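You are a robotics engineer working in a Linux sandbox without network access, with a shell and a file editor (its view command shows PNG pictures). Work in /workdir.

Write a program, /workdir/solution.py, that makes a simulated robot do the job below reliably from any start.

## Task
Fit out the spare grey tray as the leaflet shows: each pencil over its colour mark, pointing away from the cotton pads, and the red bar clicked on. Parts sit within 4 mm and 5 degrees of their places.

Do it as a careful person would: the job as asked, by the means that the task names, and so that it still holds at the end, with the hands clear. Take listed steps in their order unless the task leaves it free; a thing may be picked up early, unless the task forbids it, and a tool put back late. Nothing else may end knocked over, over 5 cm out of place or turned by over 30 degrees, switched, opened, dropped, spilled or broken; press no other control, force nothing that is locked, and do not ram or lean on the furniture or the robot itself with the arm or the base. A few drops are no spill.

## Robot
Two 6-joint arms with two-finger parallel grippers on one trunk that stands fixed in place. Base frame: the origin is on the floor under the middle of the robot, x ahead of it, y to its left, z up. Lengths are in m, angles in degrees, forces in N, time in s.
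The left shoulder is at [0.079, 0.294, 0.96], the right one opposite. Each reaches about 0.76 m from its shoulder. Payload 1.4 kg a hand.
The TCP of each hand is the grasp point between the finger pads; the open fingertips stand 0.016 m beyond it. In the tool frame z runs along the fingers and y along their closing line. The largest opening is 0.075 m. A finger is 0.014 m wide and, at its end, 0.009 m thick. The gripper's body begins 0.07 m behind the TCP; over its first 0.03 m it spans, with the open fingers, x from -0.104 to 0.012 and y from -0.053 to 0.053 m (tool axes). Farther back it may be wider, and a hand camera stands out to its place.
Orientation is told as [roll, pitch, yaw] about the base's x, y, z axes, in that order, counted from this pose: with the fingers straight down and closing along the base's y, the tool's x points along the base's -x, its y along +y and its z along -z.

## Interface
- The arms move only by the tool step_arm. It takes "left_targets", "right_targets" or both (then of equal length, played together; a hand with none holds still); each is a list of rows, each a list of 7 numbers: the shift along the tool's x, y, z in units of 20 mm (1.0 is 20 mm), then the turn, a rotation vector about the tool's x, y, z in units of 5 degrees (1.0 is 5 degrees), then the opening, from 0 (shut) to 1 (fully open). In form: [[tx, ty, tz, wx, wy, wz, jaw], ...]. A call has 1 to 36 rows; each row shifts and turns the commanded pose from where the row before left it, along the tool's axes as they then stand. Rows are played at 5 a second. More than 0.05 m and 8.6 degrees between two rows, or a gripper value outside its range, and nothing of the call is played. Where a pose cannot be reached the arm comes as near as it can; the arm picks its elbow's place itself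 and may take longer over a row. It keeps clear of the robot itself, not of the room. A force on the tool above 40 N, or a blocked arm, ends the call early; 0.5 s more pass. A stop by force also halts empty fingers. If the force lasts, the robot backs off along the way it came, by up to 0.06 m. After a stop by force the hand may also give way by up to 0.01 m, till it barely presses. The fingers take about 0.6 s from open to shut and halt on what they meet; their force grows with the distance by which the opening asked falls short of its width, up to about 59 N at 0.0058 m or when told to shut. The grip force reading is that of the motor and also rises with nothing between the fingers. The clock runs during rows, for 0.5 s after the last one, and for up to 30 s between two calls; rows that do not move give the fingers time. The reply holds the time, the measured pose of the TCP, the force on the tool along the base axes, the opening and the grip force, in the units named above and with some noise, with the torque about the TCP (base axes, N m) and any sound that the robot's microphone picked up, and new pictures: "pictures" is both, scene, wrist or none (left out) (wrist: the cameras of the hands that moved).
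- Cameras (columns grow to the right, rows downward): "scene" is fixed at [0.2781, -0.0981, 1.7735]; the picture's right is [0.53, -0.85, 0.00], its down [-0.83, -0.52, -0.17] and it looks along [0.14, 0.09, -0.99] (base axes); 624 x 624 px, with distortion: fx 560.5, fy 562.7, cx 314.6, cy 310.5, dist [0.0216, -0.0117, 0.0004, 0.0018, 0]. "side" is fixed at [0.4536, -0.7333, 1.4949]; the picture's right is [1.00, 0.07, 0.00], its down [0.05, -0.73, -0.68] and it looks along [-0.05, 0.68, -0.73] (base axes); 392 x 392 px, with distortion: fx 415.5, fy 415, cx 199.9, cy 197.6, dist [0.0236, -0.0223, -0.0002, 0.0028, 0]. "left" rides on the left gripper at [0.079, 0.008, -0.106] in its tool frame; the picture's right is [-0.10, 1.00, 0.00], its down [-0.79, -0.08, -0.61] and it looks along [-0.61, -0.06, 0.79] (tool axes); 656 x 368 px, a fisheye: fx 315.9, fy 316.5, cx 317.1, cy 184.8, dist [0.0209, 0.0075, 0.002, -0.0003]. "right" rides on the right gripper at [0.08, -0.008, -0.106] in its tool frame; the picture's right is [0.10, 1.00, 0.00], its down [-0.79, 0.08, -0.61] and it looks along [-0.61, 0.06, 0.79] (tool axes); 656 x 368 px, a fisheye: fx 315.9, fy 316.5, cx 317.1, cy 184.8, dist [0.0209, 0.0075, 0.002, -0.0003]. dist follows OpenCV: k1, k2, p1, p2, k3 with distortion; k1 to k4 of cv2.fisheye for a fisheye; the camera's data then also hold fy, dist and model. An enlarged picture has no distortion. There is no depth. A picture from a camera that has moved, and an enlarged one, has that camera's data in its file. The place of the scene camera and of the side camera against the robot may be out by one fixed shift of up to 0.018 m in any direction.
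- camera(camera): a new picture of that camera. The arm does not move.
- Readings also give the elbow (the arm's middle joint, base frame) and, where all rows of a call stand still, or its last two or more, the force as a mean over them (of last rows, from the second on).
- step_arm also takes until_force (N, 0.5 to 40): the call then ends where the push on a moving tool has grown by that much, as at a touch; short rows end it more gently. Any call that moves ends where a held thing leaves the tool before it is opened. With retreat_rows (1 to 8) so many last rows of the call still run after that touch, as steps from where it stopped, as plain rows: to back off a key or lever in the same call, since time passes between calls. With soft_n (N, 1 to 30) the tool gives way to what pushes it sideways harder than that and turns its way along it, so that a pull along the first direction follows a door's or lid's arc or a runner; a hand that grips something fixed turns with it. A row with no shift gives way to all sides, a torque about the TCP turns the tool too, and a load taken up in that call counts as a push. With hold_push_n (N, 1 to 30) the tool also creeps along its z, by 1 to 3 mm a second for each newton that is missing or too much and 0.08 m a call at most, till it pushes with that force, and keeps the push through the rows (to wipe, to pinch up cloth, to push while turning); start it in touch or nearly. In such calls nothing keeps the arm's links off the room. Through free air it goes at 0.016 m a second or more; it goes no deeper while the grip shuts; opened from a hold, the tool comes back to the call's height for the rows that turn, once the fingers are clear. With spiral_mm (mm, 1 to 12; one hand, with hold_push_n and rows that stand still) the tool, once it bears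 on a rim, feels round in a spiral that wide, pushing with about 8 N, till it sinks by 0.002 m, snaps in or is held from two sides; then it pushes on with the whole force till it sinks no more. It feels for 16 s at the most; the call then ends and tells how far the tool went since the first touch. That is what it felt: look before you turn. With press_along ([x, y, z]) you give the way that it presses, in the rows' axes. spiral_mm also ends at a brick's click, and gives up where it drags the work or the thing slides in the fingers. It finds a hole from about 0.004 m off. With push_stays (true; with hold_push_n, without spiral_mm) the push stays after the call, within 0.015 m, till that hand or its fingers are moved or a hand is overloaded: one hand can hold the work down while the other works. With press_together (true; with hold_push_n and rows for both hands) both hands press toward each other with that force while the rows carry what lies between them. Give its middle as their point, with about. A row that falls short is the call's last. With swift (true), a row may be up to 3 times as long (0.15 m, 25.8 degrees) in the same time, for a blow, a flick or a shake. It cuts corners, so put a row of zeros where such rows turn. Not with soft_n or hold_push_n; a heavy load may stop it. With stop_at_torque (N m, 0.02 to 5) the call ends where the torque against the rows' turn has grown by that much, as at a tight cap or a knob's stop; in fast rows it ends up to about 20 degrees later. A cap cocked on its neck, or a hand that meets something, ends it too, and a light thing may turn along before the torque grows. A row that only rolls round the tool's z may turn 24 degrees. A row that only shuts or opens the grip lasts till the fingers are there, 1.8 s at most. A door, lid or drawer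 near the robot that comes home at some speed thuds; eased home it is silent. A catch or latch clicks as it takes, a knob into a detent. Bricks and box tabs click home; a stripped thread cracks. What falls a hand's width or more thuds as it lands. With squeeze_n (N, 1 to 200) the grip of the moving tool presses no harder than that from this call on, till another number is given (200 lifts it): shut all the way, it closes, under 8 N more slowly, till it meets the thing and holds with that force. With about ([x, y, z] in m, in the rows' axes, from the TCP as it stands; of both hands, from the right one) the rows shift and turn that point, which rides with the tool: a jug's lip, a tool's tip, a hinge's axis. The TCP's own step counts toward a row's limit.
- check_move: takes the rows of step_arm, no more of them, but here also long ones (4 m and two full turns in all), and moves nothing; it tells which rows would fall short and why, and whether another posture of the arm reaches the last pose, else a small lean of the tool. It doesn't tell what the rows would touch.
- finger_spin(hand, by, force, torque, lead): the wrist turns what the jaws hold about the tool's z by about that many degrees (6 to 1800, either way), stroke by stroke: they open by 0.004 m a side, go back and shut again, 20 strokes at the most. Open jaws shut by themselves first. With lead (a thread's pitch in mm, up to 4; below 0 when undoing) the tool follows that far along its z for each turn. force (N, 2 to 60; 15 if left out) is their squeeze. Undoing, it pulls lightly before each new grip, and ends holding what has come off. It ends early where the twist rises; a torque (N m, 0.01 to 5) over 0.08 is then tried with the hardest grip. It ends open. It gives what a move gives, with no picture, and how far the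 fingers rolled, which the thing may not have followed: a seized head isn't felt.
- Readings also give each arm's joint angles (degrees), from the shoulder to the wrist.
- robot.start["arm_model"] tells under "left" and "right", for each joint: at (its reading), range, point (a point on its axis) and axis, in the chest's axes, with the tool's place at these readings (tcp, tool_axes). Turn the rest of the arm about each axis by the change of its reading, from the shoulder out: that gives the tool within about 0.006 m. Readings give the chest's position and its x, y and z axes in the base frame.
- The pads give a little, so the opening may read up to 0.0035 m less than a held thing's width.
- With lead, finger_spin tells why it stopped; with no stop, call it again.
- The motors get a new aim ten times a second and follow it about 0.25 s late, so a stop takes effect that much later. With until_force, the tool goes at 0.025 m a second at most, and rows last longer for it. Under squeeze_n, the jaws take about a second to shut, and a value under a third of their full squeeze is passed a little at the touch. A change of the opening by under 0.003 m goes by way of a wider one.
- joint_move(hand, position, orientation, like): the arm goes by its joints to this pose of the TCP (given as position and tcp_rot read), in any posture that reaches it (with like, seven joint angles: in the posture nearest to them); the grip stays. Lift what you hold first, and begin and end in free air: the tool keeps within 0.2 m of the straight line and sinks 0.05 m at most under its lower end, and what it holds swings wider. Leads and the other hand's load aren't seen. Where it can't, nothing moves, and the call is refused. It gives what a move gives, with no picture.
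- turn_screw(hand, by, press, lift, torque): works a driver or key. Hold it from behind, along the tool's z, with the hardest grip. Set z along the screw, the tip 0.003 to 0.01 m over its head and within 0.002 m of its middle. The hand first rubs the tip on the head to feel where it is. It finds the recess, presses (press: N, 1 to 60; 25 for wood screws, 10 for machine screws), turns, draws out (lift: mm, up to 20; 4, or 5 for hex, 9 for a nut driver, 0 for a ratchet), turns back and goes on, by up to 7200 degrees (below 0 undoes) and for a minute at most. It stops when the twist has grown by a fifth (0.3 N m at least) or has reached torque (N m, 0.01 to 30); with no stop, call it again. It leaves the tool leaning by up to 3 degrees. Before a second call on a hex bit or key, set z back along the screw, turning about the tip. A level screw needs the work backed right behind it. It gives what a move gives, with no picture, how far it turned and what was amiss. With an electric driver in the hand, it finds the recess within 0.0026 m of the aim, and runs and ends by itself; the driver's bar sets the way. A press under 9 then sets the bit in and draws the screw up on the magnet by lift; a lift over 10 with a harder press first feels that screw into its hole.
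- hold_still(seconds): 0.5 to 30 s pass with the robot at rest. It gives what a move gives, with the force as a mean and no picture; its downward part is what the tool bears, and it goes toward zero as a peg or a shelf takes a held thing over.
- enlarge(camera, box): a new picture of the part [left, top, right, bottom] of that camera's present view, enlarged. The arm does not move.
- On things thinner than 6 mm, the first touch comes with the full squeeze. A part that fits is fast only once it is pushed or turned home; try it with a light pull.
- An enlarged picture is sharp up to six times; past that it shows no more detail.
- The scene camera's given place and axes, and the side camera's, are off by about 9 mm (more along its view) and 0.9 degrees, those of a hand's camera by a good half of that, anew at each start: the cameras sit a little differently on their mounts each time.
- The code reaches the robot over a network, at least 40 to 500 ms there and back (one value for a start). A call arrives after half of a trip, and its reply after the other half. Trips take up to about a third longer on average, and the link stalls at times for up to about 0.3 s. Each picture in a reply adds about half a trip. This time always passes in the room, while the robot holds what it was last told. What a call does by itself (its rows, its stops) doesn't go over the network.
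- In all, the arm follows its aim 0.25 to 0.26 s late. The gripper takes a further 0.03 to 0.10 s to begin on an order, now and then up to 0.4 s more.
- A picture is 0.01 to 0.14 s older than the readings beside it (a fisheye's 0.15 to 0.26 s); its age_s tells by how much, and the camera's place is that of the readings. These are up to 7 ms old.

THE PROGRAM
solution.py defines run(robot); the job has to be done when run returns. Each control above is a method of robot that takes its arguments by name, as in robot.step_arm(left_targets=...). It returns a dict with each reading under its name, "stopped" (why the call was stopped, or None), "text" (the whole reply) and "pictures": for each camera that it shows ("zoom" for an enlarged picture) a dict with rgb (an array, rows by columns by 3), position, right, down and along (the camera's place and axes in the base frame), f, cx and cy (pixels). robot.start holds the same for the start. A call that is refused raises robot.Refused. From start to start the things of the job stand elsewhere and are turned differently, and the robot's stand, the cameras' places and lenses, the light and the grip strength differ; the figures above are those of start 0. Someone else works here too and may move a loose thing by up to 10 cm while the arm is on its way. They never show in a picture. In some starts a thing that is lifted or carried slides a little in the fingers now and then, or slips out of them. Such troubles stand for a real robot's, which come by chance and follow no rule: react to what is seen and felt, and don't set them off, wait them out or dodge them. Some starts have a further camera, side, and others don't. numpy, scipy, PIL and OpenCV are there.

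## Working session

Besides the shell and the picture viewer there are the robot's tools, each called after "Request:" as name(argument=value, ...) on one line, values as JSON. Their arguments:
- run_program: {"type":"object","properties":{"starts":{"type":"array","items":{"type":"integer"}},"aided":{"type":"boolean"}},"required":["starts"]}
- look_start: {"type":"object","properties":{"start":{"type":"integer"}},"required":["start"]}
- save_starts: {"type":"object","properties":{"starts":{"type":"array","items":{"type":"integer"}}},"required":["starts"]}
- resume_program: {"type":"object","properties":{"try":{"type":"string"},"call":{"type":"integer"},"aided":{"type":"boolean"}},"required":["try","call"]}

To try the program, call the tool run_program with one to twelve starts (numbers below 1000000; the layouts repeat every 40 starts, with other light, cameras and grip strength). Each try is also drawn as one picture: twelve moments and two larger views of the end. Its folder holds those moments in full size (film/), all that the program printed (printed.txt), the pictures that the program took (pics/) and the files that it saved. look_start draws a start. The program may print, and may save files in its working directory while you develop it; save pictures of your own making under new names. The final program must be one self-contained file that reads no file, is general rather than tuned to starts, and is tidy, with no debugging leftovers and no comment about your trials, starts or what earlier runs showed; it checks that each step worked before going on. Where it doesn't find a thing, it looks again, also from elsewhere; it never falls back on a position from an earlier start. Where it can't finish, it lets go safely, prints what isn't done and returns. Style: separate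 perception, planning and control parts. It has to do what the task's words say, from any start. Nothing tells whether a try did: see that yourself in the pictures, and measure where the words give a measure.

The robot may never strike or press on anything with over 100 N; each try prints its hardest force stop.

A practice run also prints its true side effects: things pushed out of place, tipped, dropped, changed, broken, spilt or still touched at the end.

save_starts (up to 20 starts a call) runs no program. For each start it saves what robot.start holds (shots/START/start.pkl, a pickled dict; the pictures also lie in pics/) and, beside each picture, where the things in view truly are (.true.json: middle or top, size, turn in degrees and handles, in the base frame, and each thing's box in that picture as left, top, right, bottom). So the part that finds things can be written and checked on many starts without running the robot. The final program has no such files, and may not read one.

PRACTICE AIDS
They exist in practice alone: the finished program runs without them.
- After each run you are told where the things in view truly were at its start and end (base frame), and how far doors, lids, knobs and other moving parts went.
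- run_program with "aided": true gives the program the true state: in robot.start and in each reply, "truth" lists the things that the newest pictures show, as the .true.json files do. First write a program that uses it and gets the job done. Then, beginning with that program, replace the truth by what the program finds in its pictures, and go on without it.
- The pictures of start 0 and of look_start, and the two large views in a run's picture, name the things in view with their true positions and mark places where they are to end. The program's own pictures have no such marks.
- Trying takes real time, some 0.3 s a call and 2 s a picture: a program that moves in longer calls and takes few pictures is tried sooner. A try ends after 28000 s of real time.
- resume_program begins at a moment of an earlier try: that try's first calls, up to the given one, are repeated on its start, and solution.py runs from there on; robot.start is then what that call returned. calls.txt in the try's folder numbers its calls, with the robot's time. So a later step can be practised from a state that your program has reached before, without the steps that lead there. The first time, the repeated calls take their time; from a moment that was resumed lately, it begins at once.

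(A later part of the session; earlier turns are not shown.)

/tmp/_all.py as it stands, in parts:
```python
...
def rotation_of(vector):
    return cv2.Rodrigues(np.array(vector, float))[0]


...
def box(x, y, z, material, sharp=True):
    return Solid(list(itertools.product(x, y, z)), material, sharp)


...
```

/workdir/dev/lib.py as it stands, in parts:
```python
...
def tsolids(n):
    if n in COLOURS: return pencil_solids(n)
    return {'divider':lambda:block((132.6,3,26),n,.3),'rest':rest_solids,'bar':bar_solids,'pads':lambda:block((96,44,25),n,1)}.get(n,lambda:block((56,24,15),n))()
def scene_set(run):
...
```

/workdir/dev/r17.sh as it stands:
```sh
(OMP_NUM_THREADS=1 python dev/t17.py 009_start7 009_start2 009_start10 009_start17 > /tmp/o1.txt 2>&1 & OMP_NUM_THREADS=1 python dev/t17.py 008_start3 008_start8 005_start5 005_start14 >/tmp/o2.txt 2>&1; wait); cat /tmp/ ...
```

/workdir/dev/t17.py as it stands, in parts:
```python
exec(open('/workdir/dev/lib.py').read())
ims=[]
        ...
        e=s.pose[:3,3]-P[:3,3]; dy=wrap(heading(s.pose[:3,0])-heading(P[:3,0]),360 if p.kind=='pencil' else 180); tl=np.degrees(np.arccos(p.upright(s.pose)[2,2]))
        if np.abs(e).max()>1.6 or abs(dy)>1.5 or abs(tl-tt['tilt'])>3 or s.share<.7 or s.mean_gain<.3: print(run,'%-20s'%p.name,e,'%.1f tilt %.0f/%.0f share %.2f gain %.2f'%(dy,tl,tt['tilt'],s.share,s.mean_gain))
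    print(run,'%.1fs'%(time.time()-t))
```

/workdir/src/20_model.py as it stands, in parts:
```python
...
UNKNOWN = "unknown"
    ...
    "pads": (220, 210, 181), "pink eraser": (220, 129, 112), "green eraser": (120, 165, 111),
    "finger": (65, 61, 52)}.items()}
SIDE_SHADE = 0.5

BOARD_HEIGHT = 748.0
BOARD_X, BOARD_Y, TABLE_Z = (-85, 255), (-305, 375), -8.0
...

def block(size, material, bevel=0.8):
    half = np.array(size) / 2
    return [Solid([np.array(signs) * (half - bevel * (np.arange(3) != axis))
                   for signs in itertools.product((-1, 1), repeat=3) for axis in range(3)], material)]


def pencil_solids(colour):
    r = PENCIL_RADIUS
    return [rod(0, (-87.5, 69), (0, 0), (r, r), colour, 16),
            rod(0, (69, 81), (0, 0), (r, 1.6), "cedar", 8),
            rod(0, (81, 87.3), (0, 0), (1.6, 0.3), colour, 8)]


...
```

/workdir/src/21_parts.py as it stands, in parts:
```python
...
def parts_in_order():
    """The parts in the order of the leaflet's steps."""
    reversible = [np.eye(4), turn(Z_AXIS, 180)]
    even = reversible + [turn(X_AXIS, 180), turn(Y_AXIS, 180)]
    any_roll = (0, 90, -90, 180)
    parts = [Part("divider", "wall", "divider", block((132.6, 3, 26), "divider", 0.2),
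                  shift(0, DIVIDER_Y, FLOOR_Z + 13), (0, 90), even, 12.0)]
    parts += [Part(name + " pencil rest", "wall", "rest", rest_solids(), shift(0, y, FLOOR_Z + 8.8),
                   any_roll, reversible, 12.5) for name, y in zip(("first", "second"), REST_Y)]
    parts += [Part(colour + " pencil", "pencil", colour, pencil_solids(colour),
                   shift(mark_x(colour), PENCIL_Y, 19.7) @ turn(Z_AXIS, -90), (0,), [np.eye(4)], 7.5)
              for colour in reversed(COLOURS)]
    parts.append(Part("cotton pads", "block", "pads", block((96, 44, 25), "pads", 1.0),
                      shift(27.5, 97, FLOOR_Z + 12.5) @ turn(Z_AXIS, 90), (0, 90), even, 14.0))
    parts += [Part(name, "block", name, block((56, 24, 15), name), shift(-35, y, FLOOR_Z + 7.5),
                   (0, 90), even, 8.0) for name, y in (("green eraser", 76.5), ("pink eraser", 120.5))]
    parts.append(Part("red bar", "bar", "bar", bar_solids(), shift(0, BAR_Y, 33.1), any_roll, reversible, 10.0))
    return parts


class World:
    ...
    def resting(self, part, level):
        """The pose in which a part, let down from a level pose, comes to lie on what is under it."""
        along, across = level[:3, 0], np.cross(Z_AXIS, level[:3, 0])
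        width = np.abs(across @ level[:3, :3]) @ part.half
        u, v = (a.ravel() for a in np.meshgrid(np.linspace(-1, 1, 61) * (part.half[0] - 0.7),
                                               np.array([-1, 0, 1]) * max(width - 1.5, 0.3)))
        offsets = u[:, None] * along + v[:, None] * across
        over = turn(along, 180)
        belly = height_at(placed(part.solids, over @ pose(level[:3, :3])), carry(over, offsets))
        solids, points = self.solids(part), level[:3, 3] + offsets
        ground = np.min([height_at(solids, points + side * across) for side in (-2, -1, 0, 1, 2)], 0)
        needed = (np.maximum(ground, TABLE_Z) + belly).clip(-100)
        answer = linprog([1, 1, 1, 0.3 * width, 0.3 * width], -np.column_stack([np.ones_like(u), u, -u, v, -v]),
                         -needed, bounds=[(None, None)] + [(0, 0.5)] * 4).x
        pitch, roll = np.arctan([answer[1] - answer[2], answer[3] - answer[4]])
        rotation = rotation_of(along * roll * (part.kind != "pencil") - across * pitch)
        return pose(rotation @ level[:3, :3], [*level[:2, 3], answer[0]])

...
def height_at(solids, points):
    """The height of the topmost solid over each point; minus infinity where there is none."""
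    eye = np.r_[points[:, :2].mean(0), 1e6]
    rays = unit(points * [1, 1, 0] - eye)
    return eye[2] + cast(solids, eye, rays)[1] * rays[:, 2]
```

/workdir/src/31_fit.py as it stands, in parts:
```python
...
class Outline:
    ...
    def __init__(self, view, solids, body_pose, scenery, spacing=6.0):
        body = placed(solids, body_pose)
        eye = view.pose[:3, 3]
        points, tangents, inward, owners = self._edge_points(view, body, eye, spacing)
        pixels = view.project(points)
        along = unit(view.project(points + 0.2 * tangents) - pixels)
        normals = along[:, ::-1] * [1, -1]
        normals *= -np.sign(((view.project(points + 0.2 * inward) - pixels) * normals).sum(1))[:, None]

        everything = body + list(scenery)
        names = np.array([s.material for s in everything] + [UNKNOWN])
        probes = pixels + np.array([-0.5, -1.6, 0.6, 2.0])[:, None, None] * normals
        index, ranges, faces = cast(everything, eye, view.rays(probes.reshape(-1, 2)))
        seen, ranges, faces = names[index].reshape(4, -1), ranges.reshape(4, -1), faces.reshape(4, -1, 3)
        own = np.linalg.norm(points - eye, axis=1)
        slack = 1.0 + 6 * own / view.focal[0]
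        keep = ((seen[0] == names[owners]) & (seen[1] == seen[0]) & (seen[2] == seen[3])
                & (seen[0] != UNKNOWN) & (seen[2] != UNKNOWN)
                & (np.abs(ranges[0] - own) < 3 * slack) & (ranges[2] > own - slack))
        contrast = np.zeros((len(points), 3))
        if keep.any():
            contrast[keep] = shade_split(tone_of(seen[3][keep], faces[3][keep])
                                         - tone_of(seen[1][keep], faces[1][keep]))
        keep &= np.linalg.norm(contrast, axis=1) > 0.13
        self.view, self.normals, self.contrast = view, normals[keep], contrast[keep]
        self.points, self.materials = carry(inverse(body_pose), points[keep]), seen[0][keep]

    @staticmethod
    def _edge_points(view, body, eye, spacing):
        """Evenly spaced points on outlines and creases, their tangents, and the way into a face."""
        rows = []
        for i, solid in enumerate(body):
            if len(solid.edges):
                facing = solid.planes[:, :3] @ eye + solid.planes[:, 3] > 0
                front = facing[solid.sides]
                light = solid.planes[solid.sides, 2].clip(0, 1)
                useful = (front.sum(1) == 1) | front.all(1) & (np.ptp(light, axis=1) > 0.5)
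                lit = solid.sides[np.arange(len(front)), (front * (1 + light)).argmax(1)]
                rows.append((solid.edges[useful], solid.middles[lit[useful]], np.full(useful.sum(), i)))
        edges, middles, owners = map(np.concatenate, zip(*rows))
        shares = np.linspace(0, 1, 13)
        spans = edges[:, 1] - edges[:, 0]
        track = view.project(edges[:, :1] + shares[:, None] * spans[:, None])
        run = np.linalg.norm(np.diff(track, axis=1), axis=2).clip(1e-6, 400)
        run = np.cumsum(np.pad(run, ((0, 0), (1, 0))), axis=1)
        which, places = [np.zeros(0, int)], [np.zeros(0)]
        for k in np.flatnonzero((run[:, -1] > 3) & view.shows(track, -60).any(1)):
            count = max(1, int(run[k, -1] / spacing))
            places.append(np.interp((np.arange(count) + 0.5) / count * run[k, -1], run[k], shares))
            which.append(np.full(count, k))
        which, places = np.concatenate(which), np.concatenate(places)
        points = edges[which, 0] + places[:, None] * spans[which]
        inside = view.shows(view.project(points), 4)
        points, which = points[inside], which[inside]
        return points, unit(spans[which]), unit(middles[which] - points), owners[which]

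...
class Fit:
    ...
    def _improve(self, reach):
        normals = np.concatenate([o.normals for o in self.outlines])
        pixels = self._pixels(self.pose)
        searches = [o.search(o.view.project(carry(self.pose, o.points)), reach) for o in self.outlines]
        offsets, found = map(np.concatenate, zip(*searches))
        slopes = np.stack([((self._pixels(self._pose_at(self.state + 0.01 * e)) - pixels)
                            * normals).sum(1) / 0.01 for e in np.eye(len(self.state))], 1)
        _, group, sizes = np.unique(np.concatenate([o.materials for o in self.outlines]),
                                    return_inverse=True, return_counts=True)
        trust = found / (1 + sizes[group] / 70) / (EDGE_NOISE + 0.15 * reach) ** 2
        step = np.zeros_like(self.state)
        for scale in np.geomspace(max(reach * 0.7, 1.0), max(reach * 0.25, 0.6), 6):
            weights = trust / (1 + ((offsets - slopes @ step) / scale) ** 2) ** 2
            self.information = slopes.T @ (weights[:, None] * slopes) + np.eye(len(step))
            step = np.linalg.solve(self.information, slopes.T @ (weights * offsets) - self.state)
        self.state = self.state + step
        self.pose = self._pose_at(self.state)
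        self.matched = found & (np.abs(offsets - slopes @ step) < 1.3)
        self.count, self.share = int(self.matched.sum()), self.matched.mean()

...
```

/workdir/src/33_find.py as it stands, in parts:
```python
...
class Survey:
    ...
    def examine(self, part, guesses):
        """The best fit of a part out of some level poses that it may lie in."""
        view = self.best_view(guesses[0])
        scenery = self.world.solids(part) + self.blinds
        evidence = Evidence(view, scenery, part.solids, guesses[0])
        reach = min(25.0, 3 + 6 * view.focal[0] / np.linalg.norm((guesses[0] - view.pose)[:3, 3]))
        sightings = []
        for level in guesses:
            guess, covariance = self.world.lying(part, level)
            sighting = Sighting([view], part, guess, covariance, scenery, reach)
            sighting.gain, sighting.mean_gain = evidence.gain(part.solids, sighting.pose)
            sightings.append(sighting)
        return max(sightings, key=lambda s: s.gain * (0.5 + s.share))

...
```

View /workdir/v/a.png

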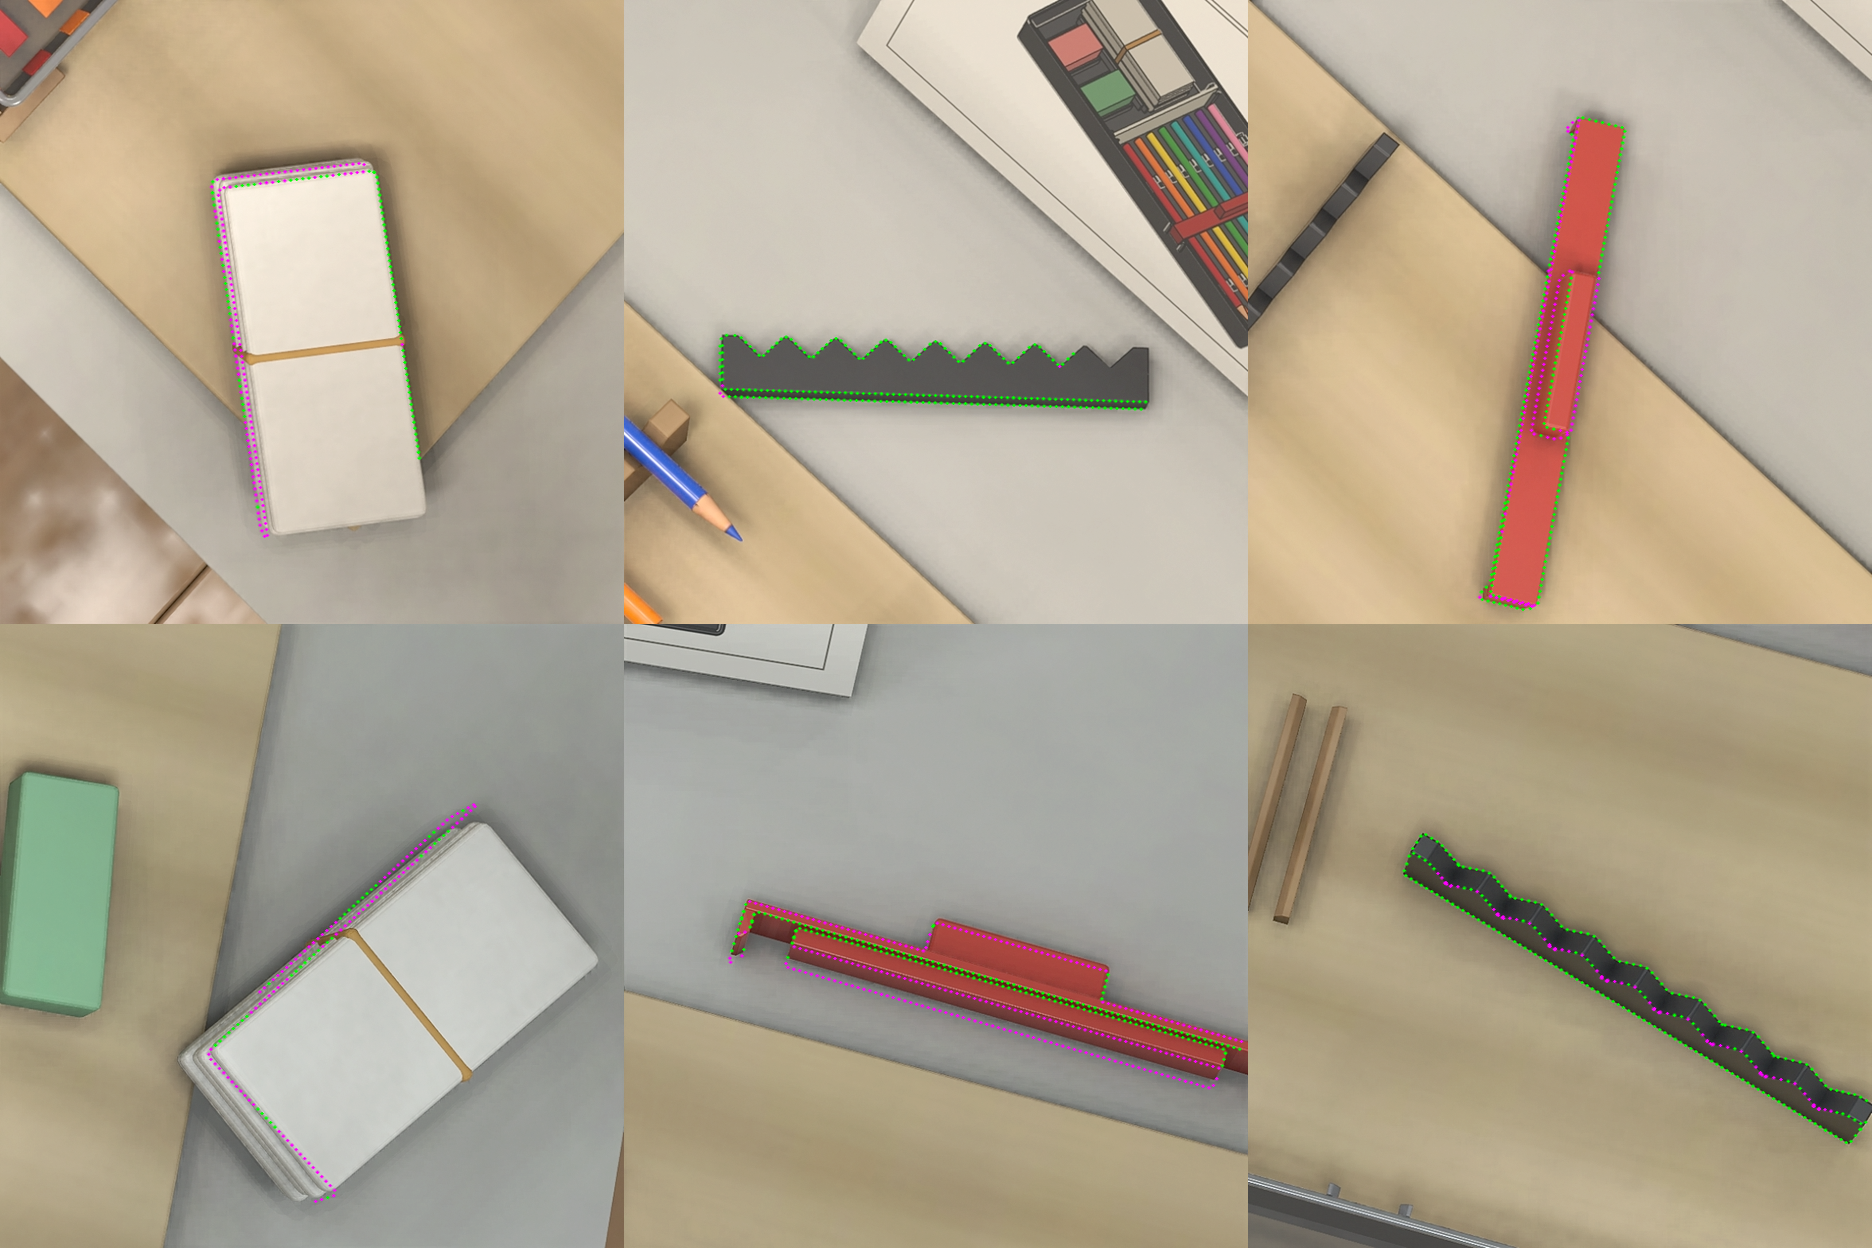

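```bash
cd /workdir && python - <<'E'
s=open('src/31_fit.py').read()
s=s.replace("useful = (front.sum(1) == 1) | front.all(1) & (np.ptp(light, axis=1) > 0.5)","creases = front.all(1) & (np.ptp(light, axis=1) > 0.5)\n                useful = (front.sum(1) == 1) | creases")
s=s.replace('''                & (seen[0] != UNKNOWN) & (seen[2] != UNKNOWN)
''','''                & (seen[0] != UNKNOWN) & (seen[2] != UNKNOWN)
                & ((seen[2] != seen[0]) | np.isin(seen[0], CREASED))
''')
s=s.replace("axis=1) > 0.13\n","axis=1) > 0.11\n")
s=s.replace('''        self.view, self.normals, self.contrast = view, normals[keep], contrast[keep]
''','''        self.view, self.normals, self.contrast = view, normals[keep], contrast[keep]
        self.tolerance = 1.0 + 0.25 * view.focal[0] / own[keep]
''')
s=s.replace("self.matched = found & (np.abs(offsets - slopes @ step) < 1.3)","tolerance = np.concatenate([o.tolerance for o in self.outlines])\n        self.matched = found & (np.abs(offsets - slopes @ step) < tolerance)")
open('src/31_fit.py','w').write(s)
s=open('src/20_model.py').read()
s=s.replace('''SIDE_SHADE = 0.5
''','''SIDE_SHADE = 0.5
CREASED = ("rail", "wall", "divider", "pink eraser", "green eraser")
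''').replace('''"finger": (65, 61, 52)}''','''"band": (205, 155, 80), "finger": (65, 61, 52)}''')
a=s.index('def block('); b=s.index('def pencil_solids')
s=s[:a]+'''def block(size, material):
    return [box(*((-s / 2, s / 2) for s in size), material)]


def pads_solids():
    return block((95.2, 43.2, 24.4), "pads") + block((2.5, 44, 25), "band")


'''+s[b:]
open('src/20_model.py','w').write(s)
s=open('src/21_parts.py').read()
s=s.replace('block((132.6, 3, 26), "divider", 0.2)','block((132.6, 3, 26), "divider")').replace('block((96, 44, 25), "pads", 1.0)','pads_solids()').replace('block((56, 24, 15), name)','block((55.6, 23.6, 14.8), name)')
s=s.replace('''        ground = np.min([height_at(solids, points + side * across) for side in (-2, -1, 0, 1, 2)], 0)''','''        leeway = (-0.7, 0.7) if part.kind == "pencil" else (-2, -1, 0, 1, 2)
        ground = np.min([height_at(solids, points + side * across) for side in leeway], 0)''')
s=s.replace("max(width - 1.5, 0.3)","max(width - 1.2, 0.3)")
s=s.replace('''        pitch, roll = np.arctan([answer[1] - answer[2], answer[3] - answer[4]])
        rotation = rotation_of(along * roll * (part.kind != "pencil") - across * pitch)''','''        pitch, roll = np.arctan([answer[1] - answer[2], answer[3] - answer[4]])
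        rotation = rotation_of(along * roll * (width > 10) - across * pitch)''')
open('src/21_parts.py','w').write(s)
s=open('src/33_find.py').read()
s=s.replace('''            sightings.append(sighting)
        return max(sightings, key=lambda s: s.gain * (0.5 + s.share))''','''            sighting.merit = max(sighting.gain, 0.1) * sighting.share ** 2 * (1 + 0.15 * level[2, 2])
            sightings.append(sighting)
        return max(sightings, key=lambda s: s.merit)''')
open('src/33_find.py','w').write(s)
s=open('dev/lib.py').read()
s=s.replace("block((132.6,3,26),n,.3)","block((132.6,3,26),n)").replace("lambda:block((96,44,25),n,1)","pads_solids")
open('dev/lib.py','w').write(s)
s=open('dev/t17.py').read()
s=s.replace("np.abs(e).max()>1.6","np.abs(e).max()>2").replace("s.mean_gain<.3","s.mean_gain<.3 and p.name!='divider'")
open('dev/t17.py','w').write(s)
E
sh dev/r17.sh
```

```text
009_start7 green eraser NOT FOUND []
009_start7 cotton pads NOT FOUND [(array([  45.19, -307.38,  165.  ]), (np.float64(0.07), np.float64(0.21))), (array([ 114.96, -368.73,  125.  ]), (np.float64(0.21), np.float64(0.18))), (array([ -20.96, -180.25,    5.  ]), (np.float64(0.17), np.float64(0.47)))]
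009_start7 second pencil rest   [-0.31  0.12 -0.25] 0.2 tilt 0/0 share 0.63 gain 0.31
009_start7 first pencil rest    [ 6.82  7.4  -0.14] 0.0 tilt 2/0 share 0.64 gain 0.28
009_start7 divider NOT FOUND [(array([ 107.93, -353.93,  128.  ]), (np.float64(0.35), np.float64(-0.02))), (array([ -43.69, -266.64,   66.  ]), (np.float64(0.27), np.float64(-0.36))), (array([ -23.39, -304.09,    4.  ]), (np.float64(0.12), np.float64(0.02)))]
009_start7 27.3s
009_start2 cotton pads          [-0.78  0.41 -0.26] -1.0 tilt 4/0 share 0.83 gain 0.78
009_start2 second pencil rest   [-1.77  0.03  4.07] 3.7 tilt 90/90 share 1.00 gain 0.66
009_start2 13.5s
009_start10 second pencil rest   [-0.06 -0.08 -0.33] -0.5 tilt 0/0 share 1.00 gain 0.27
009_start10 first pencil rest    [-0.13 -0.02 -0.33] -0.0 tilt 0/0 share 1.00 gain 0.25
009_start10 17.3s
009_start17 red bar              [-2.08  0.04  0.12] 0.0 tilt 0/0 share 0.60 gain 0.77
009_start17 18.6s
008_start3 pink eraser          [-0.37  1.33 -0.04] 0.7 tilt 9/10 share 0.69 gain 0.89
008_start3 first pencil rest    [-0.09  0.21 -0.27] 0.0 tilt 0/0 share 0.58 gain 0.41
008_start3 13.6s
008_start8 12.6s
005_start5 green eraser         [ 0.5  -0.7  -2.04] 2.4 tilt 18/22 share 0.88 gain 0.83
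005_start5 cotton pads          [ 0.68  0.82 -0.32] 1.0 tilt 5/0 share 0.73 gain 0.83
005_start5 second pencil rest   [-1.97 -0.21  4.67] 0.7 tilt 90/90 share 0.99 gain 0.64
005_start5 15.0s
005_start14 red bar              [ 1.14  0.21 -1.07] 0.2 tilt 98/90 share 0.57 gain 0.69
005_start14 first pencil rest    [ 1.    0.81 -0.5 ] 0.2 tilt 6/0 share 0.63 gain 0.35
005_start14 23.5s
```

```bash
cd /workdir && ls -la . src dev runs && wc -l src/*.py && cat src/00_head.py src/10_geometry.py
```

```text
.:
total 76
drwxr-xr-x  9 agent agent  4096 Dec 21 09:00 .
drwxr-xr-x 22 root  root   4096 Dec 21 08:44 ..
drwxr-xr-x  2 agent agent  4096 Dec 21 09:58 dev
-rw-r--r--  1 agent agent   726 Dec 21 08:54 m.py
drwxr-xr-x  2 agent agent  4096 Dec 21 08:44 pics
drwxr-xr-x 14 agent agent  4096 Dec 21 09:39 runs
drwxr-xr-x 42 agent agent  4096 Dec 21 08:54 shots
-rw-r--r--  1 agent agent 34066 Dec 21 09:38 solution.py
drwxr-xr-x  2 agent agent  4096 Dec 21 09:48 src
drwxr-xr-x  3 agent agent  4096 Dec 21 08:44 start0
drwxr-xr-x  2 agent agent  4096 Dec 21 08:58 v

dev:
total 132
drwxr-xr-x 2 agent agent 4096 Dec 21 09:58 .
drwxr-xr-x 9 agent agent 4096 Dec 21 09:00 ..
-rw-r--r-- 1 agent agent 2757 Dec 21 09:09 ba.py
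-rw-r--r-- 1 agent agent 2464 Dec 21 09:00 base0.py
-rw-r--r-- 1 agent agent  319 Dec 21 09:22 build.py
-rw-r--r-- 1 agent agent 3966 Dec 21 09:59 lib.py
-rw-r--r-- 1 agent agent 4437 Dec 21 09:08 model0.py
-rw-r--r-- 1 agent agent  239 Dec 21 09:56 r17.sh
-rw-r--r-- 1 agent agent 1220 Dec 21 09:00 t1.py
-rw-r--r-- 1 agent agent  789 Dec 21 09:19 t10.py
-rw-r--r-- 1 agent agent  451 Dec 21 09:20 t11.py
-rw-r--r-- 1 agent agent  505 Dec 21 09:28 t12.py
-rw-r--r-- 1 agent agent  127 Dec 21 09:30 t13.py
-rw-r--r-- 1 agent agent 1957 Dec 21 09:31 t14.py
-rw-r--r-- 1 agent agent 2543 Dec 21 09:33 t15.py
-rw-r--r-- 1 agent agent 2267 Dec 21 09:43 t16.py
-rw-r--r-- 1 agent agent 1354 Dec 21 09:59 t17.py
-rw-r--r-- 1 agent agent  789 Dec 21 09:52 t18.py
-rw-r--r-- 1 agent agent  772 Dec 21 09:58 t19.py
-rw-r--r-- 1 agent agent 1896 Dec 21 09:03 t2.py
-rw-r--r-- 1 agent agent  695 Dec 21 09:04 t3.py
-rw-r--r-- 1 agent agent 1948 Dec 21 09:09 t4.py
-rw-r--r-- 1 agent agent 1301 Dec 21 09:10 t5.py
-rw-r--r-- 1 agent agent  880 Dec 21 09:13 t6.py
-rw-r--r-- 1 agent agent 1444 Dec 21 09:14 t7.py
-rw-r--r-- 1 agent agent 2480 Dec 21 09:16 t8.py
-rw-r--r-- 1 agent agent  613 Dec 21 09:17 t9.py
-rw-r--r-- 1 agent agent  423 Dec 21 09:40 tl.py
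-rw-r--r-- 1 agent agent 1158 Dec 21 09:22 x1.py
-rw-r--r-- 1 agent agent 1675 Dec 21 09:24 x2.py
-rw-r--r-- 1 agent agent 1735 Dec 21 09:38 x3.py
-rw-r--r-- 1 agent agent 1418 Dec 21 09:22 xb.py

runs:
total 56
drwxr-xr-x 14 agent agent 4096 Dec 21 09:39 .
drwxr-xr-x  9 agent agent 4096 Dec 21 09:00 ..
drwxr-xr-x  4 agent agent 4096 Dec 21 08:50 002_start0
drwxr-xr-x  4 agent agent 4096 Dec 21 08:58 004_start0
drwxr-xr-x  4 agent agent 4096 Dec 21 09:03 005_start14
drwxr-xr-x  4 agent agent 4096 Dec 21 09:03 005_start5
drwxr-xr-x  4 agent agent 4096 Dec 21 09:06 006_start0
drwxr-xr-x  4 agent agent 4096 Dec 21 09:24 007_start0
drwxr-xr-x  4 agent agent 4096 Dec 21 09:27 008_start3
drwxr-xr-x  4 agent agent 4096 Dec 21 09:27 008_start8
drwxr-xr-x  4 agent agent 4096 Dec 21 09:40 009_start10
drwxr-xr-x  4 agent agent 4096 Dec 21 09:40 009_start17
drwxr-xr-x  4 agent agent 4096 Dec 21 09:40 009_start2
drwxr-xr-x  4 agent agent 4096 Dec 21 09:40 009_start7

src:
total 76
drwxr-xr-x 2 agent agent  4096 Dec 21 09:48 .
drwxr-xr-x 9 agent agent  4096 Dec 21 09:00 ..
-rw-r--r-- 1 agent agent   215 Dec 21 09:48 00_head.py
-rw-r--r-- 1 agent agent  5522 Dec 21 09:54 10_geometry.py
-rw-r--r-- 1 agent agent  7033 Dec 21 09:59 20_model.py
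-rw-r--r-- 1 agent agent  5781 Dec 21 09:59 21_parts.py
-rw-r--r-- 1 agent agent  3166 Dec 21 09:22 30_view.py
-rw-r--r-- 1 agent agent  8955 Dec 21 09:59 31_fit.py
-rw-r--r-- 1 agent agent  2410 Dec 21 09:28 32_locate.py
-rw-r--r-- 1 agent agent 11182 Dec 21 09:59 33_find.py
-rw-r--r-- 1 agent agent  4456 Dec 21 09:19 40_kinematics.py
   10 src/00_head.py
  154 src/10_geometry.py
  142 src/20_model.py
  107 src/21_parts.py
   70 src/30_view.py
  163 src/31_fit.py
   47 src/32_locate.py
  205 src/33_find.py
   87 src/40_kinematics.py
  985 total
import copy
import itertools
import math

import cv2
import numpy as np
from scipy import ndimage
from scipy.optimize import linprog
from scipy.spatial import ConvexHull
from scipy.spatial.transform import Rotation
# ======================================================================
# Geometry: rigid poses (4 x 4, millimetres) and convex solids
# ======================================================================

X_AXIS, Y_AXIS, Z_AXIS = np.eye(3)


def unit(v):
    v = np.asarray(v, float)
    return v / (np.linalg.norm(v, axis=-1, keepdims=True) + 1e-12)


def pose(rotation=None, position=(0, 0, 0)):
    result = np.eye(4)
    if rotation is not None:
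        result[:3, :3] = rotation
    result[:3, 3] = position
    return result


def shift(x=0.0, y=0.0, z=0.0):
    return pose(None, (x, y, z))


def rotation_of(vector):
    return cv2.Rodrigues(np.array(vector, float))[0]


def vector_of(rotation):
    return Rotation.from_matrix(rotation[:3, :3]).as_rotvec()


def turn(axis, degrees):
    return pose(rotation_of(np.asarray(axis) * math.radians(degrees)))


def inverse(t):
    return pose(t[:3, :3].T, -t[:3, :3].T @ t[:3, 3])


def carry(t, points):
    return np.asarray(points, float) @ t[:3, :3].T + t[:3, 3]


def nudge(step):
    """The pose of a small motion: a shift (mm), then a rotation vector (degrees)."""
    return pose(rotation_of(np.radians(step[3:])), step[:3])


def step_of(t):
    return np.r_[t[:3, 3], np.degrees(vector_of(t))]


def adjoint(t):
    """Turns small motions in the frame that `t` places into small motions in the outer frame."""
    rotation = t[:3, :3]
    lever = np.cross(t[:3, 3], rotation.T).T * math.radians(1)
    return np.block([[rotation, lever], [np.zeros((3, 3)), rotation]])


def gap(a, b):
    """Distance (mm) and angle (degrees) between two poses."""
    step = step_of(inverse(a) @ b)
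    return np.linalg.norm(step[:3]), np.linalg.norm(step[3:])


def blend(a, b, share):
    rotation = a[:3, :3] @ rotation_of(vector_of(a[:3, :3].T @ b[:3, :3]) * share)
    return pose(rotation, a[:3, 3] + (b[:3, 3] - a[:3, 3]) * share)


def heading(direction):
    return math.degrees(math.atan2(direction[1], direction[0]))


def wrap(degrees, period=360.0):
    return (degrees + period / 2) % period - period / 2


class Solid:
    """A convex body of one material. With `sharp` off, its edges are not used in fits."""

    def __init__(self, corners, material, sharp=True):
        corners = np.asarray(corners, float)
        hull = ConvexHull(corners)
        _, first, face = np.unique(np.round(hull.equations, 4) + 0.0, axis=0,
                                   return_index=True, return_inverse=True)
        face = face.ravel()
        edges = {}
        for i, (simplex, beside) in enumerate(zip(hull.simplices, hull.neighbors)):
            for k in range(3):
                if sharp and face[i] != face[beside[k]]:
                    edges[tuple(sorted(np.delete(simplex, k)))] = face[i], face[beside[k]]
        self.material = material
        self.corners = corners[hull.vertices]
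        self.planes = hull.equations[first]
        self.middles = np.array([corners[hull.simplices[face == k]].mean((0, 1)) for k in range(len(first))])
        self.edges = corners[np.array(list(edges), int).reshape(-1, 2)]
        self.sides = np.array(list(edges.values()), int).reshape(-1, 2)

    def at(self, t):
        other = copy.copy(self)
        other.corners, other.middles, other.edges = (carry(t, p) for p in (self.corners, self.middles, self.edges))
        other.planes = self.planes @ inverse(t)
        return other


def box(x, y, z, material, sharp=True):
    return Solid(list(itertools.product(x, y, z)), material, sharp)


def prism(outline, axis, span, material, sharp=True):
    """An outline, given in the two other coordinates, drawn out along an axis."""
    return Solid([np.insert(np.array(p, float), axis, s) for p in outline for s in span],
                 material, sharp)


def placed(solids, t):
    return [s.at(t) for s in solids]


def cast(solids, origin, directions):
    """For each ray: the index of the first solid hit (-1: none), its range and its normal."""
    count = len(directions)
    index, ranges, normals = np.full(count, -1), np.full(count, np.inf), np.zeros((count, 3))
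    origin = np.asarray(origin, float)
    for i, solid in enumerate(solids):
        middle = (solid.corners.min(0) + solid.corners.max(0)) / 2
        radius2 = ((solid.corners - middle) ** 2).sum(1).max()
        offset = middle - origin
        near = np.flatnonzero(offset @ offset - (directions @ offset) ** 2 <= radius2)
        if not len(near):
            continue
        rate = solid.planes[:, :3] @ directions[near].T
        rate[np.abs(rate) < 1e-9] = 1e-9
        reach = -(solid.planes[:, :3] @ origin + solid.planes[:, 3])[:, None] / rate
        entries = np.where(rate < 0, reach, -np.inf)
        entry, leave = entries.max(0), np.where(rate > 0, reach, np.inf).min(0)
        hit = (entry < leave) & (entry > 0) & (entry < ranges[near])
        rays = near[hit]
        index[rays], ranges[rays] = i, entry[hit]
        normals[rays] = solid.planes[entries[:, hit].argmax(0), :3]
    return index, ranges, normals


def clearance(solids, points):
    """How far each point lies outside the nearest solid (a lower bound; negative inside)."""
    result = np.full(len(points), np.inf)
    low, high = points.min(0) - 40, points.max(0) + 40
    for solid in solids:
        if (solid.corners.min(0) < high).all() and (solid.corners.max(0) > low).all():
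            result = np.minimum(result, (solid.planes[:, :3] @ points.T
                                         + solid.planes[:, 3:]).max(0))
    return result
```

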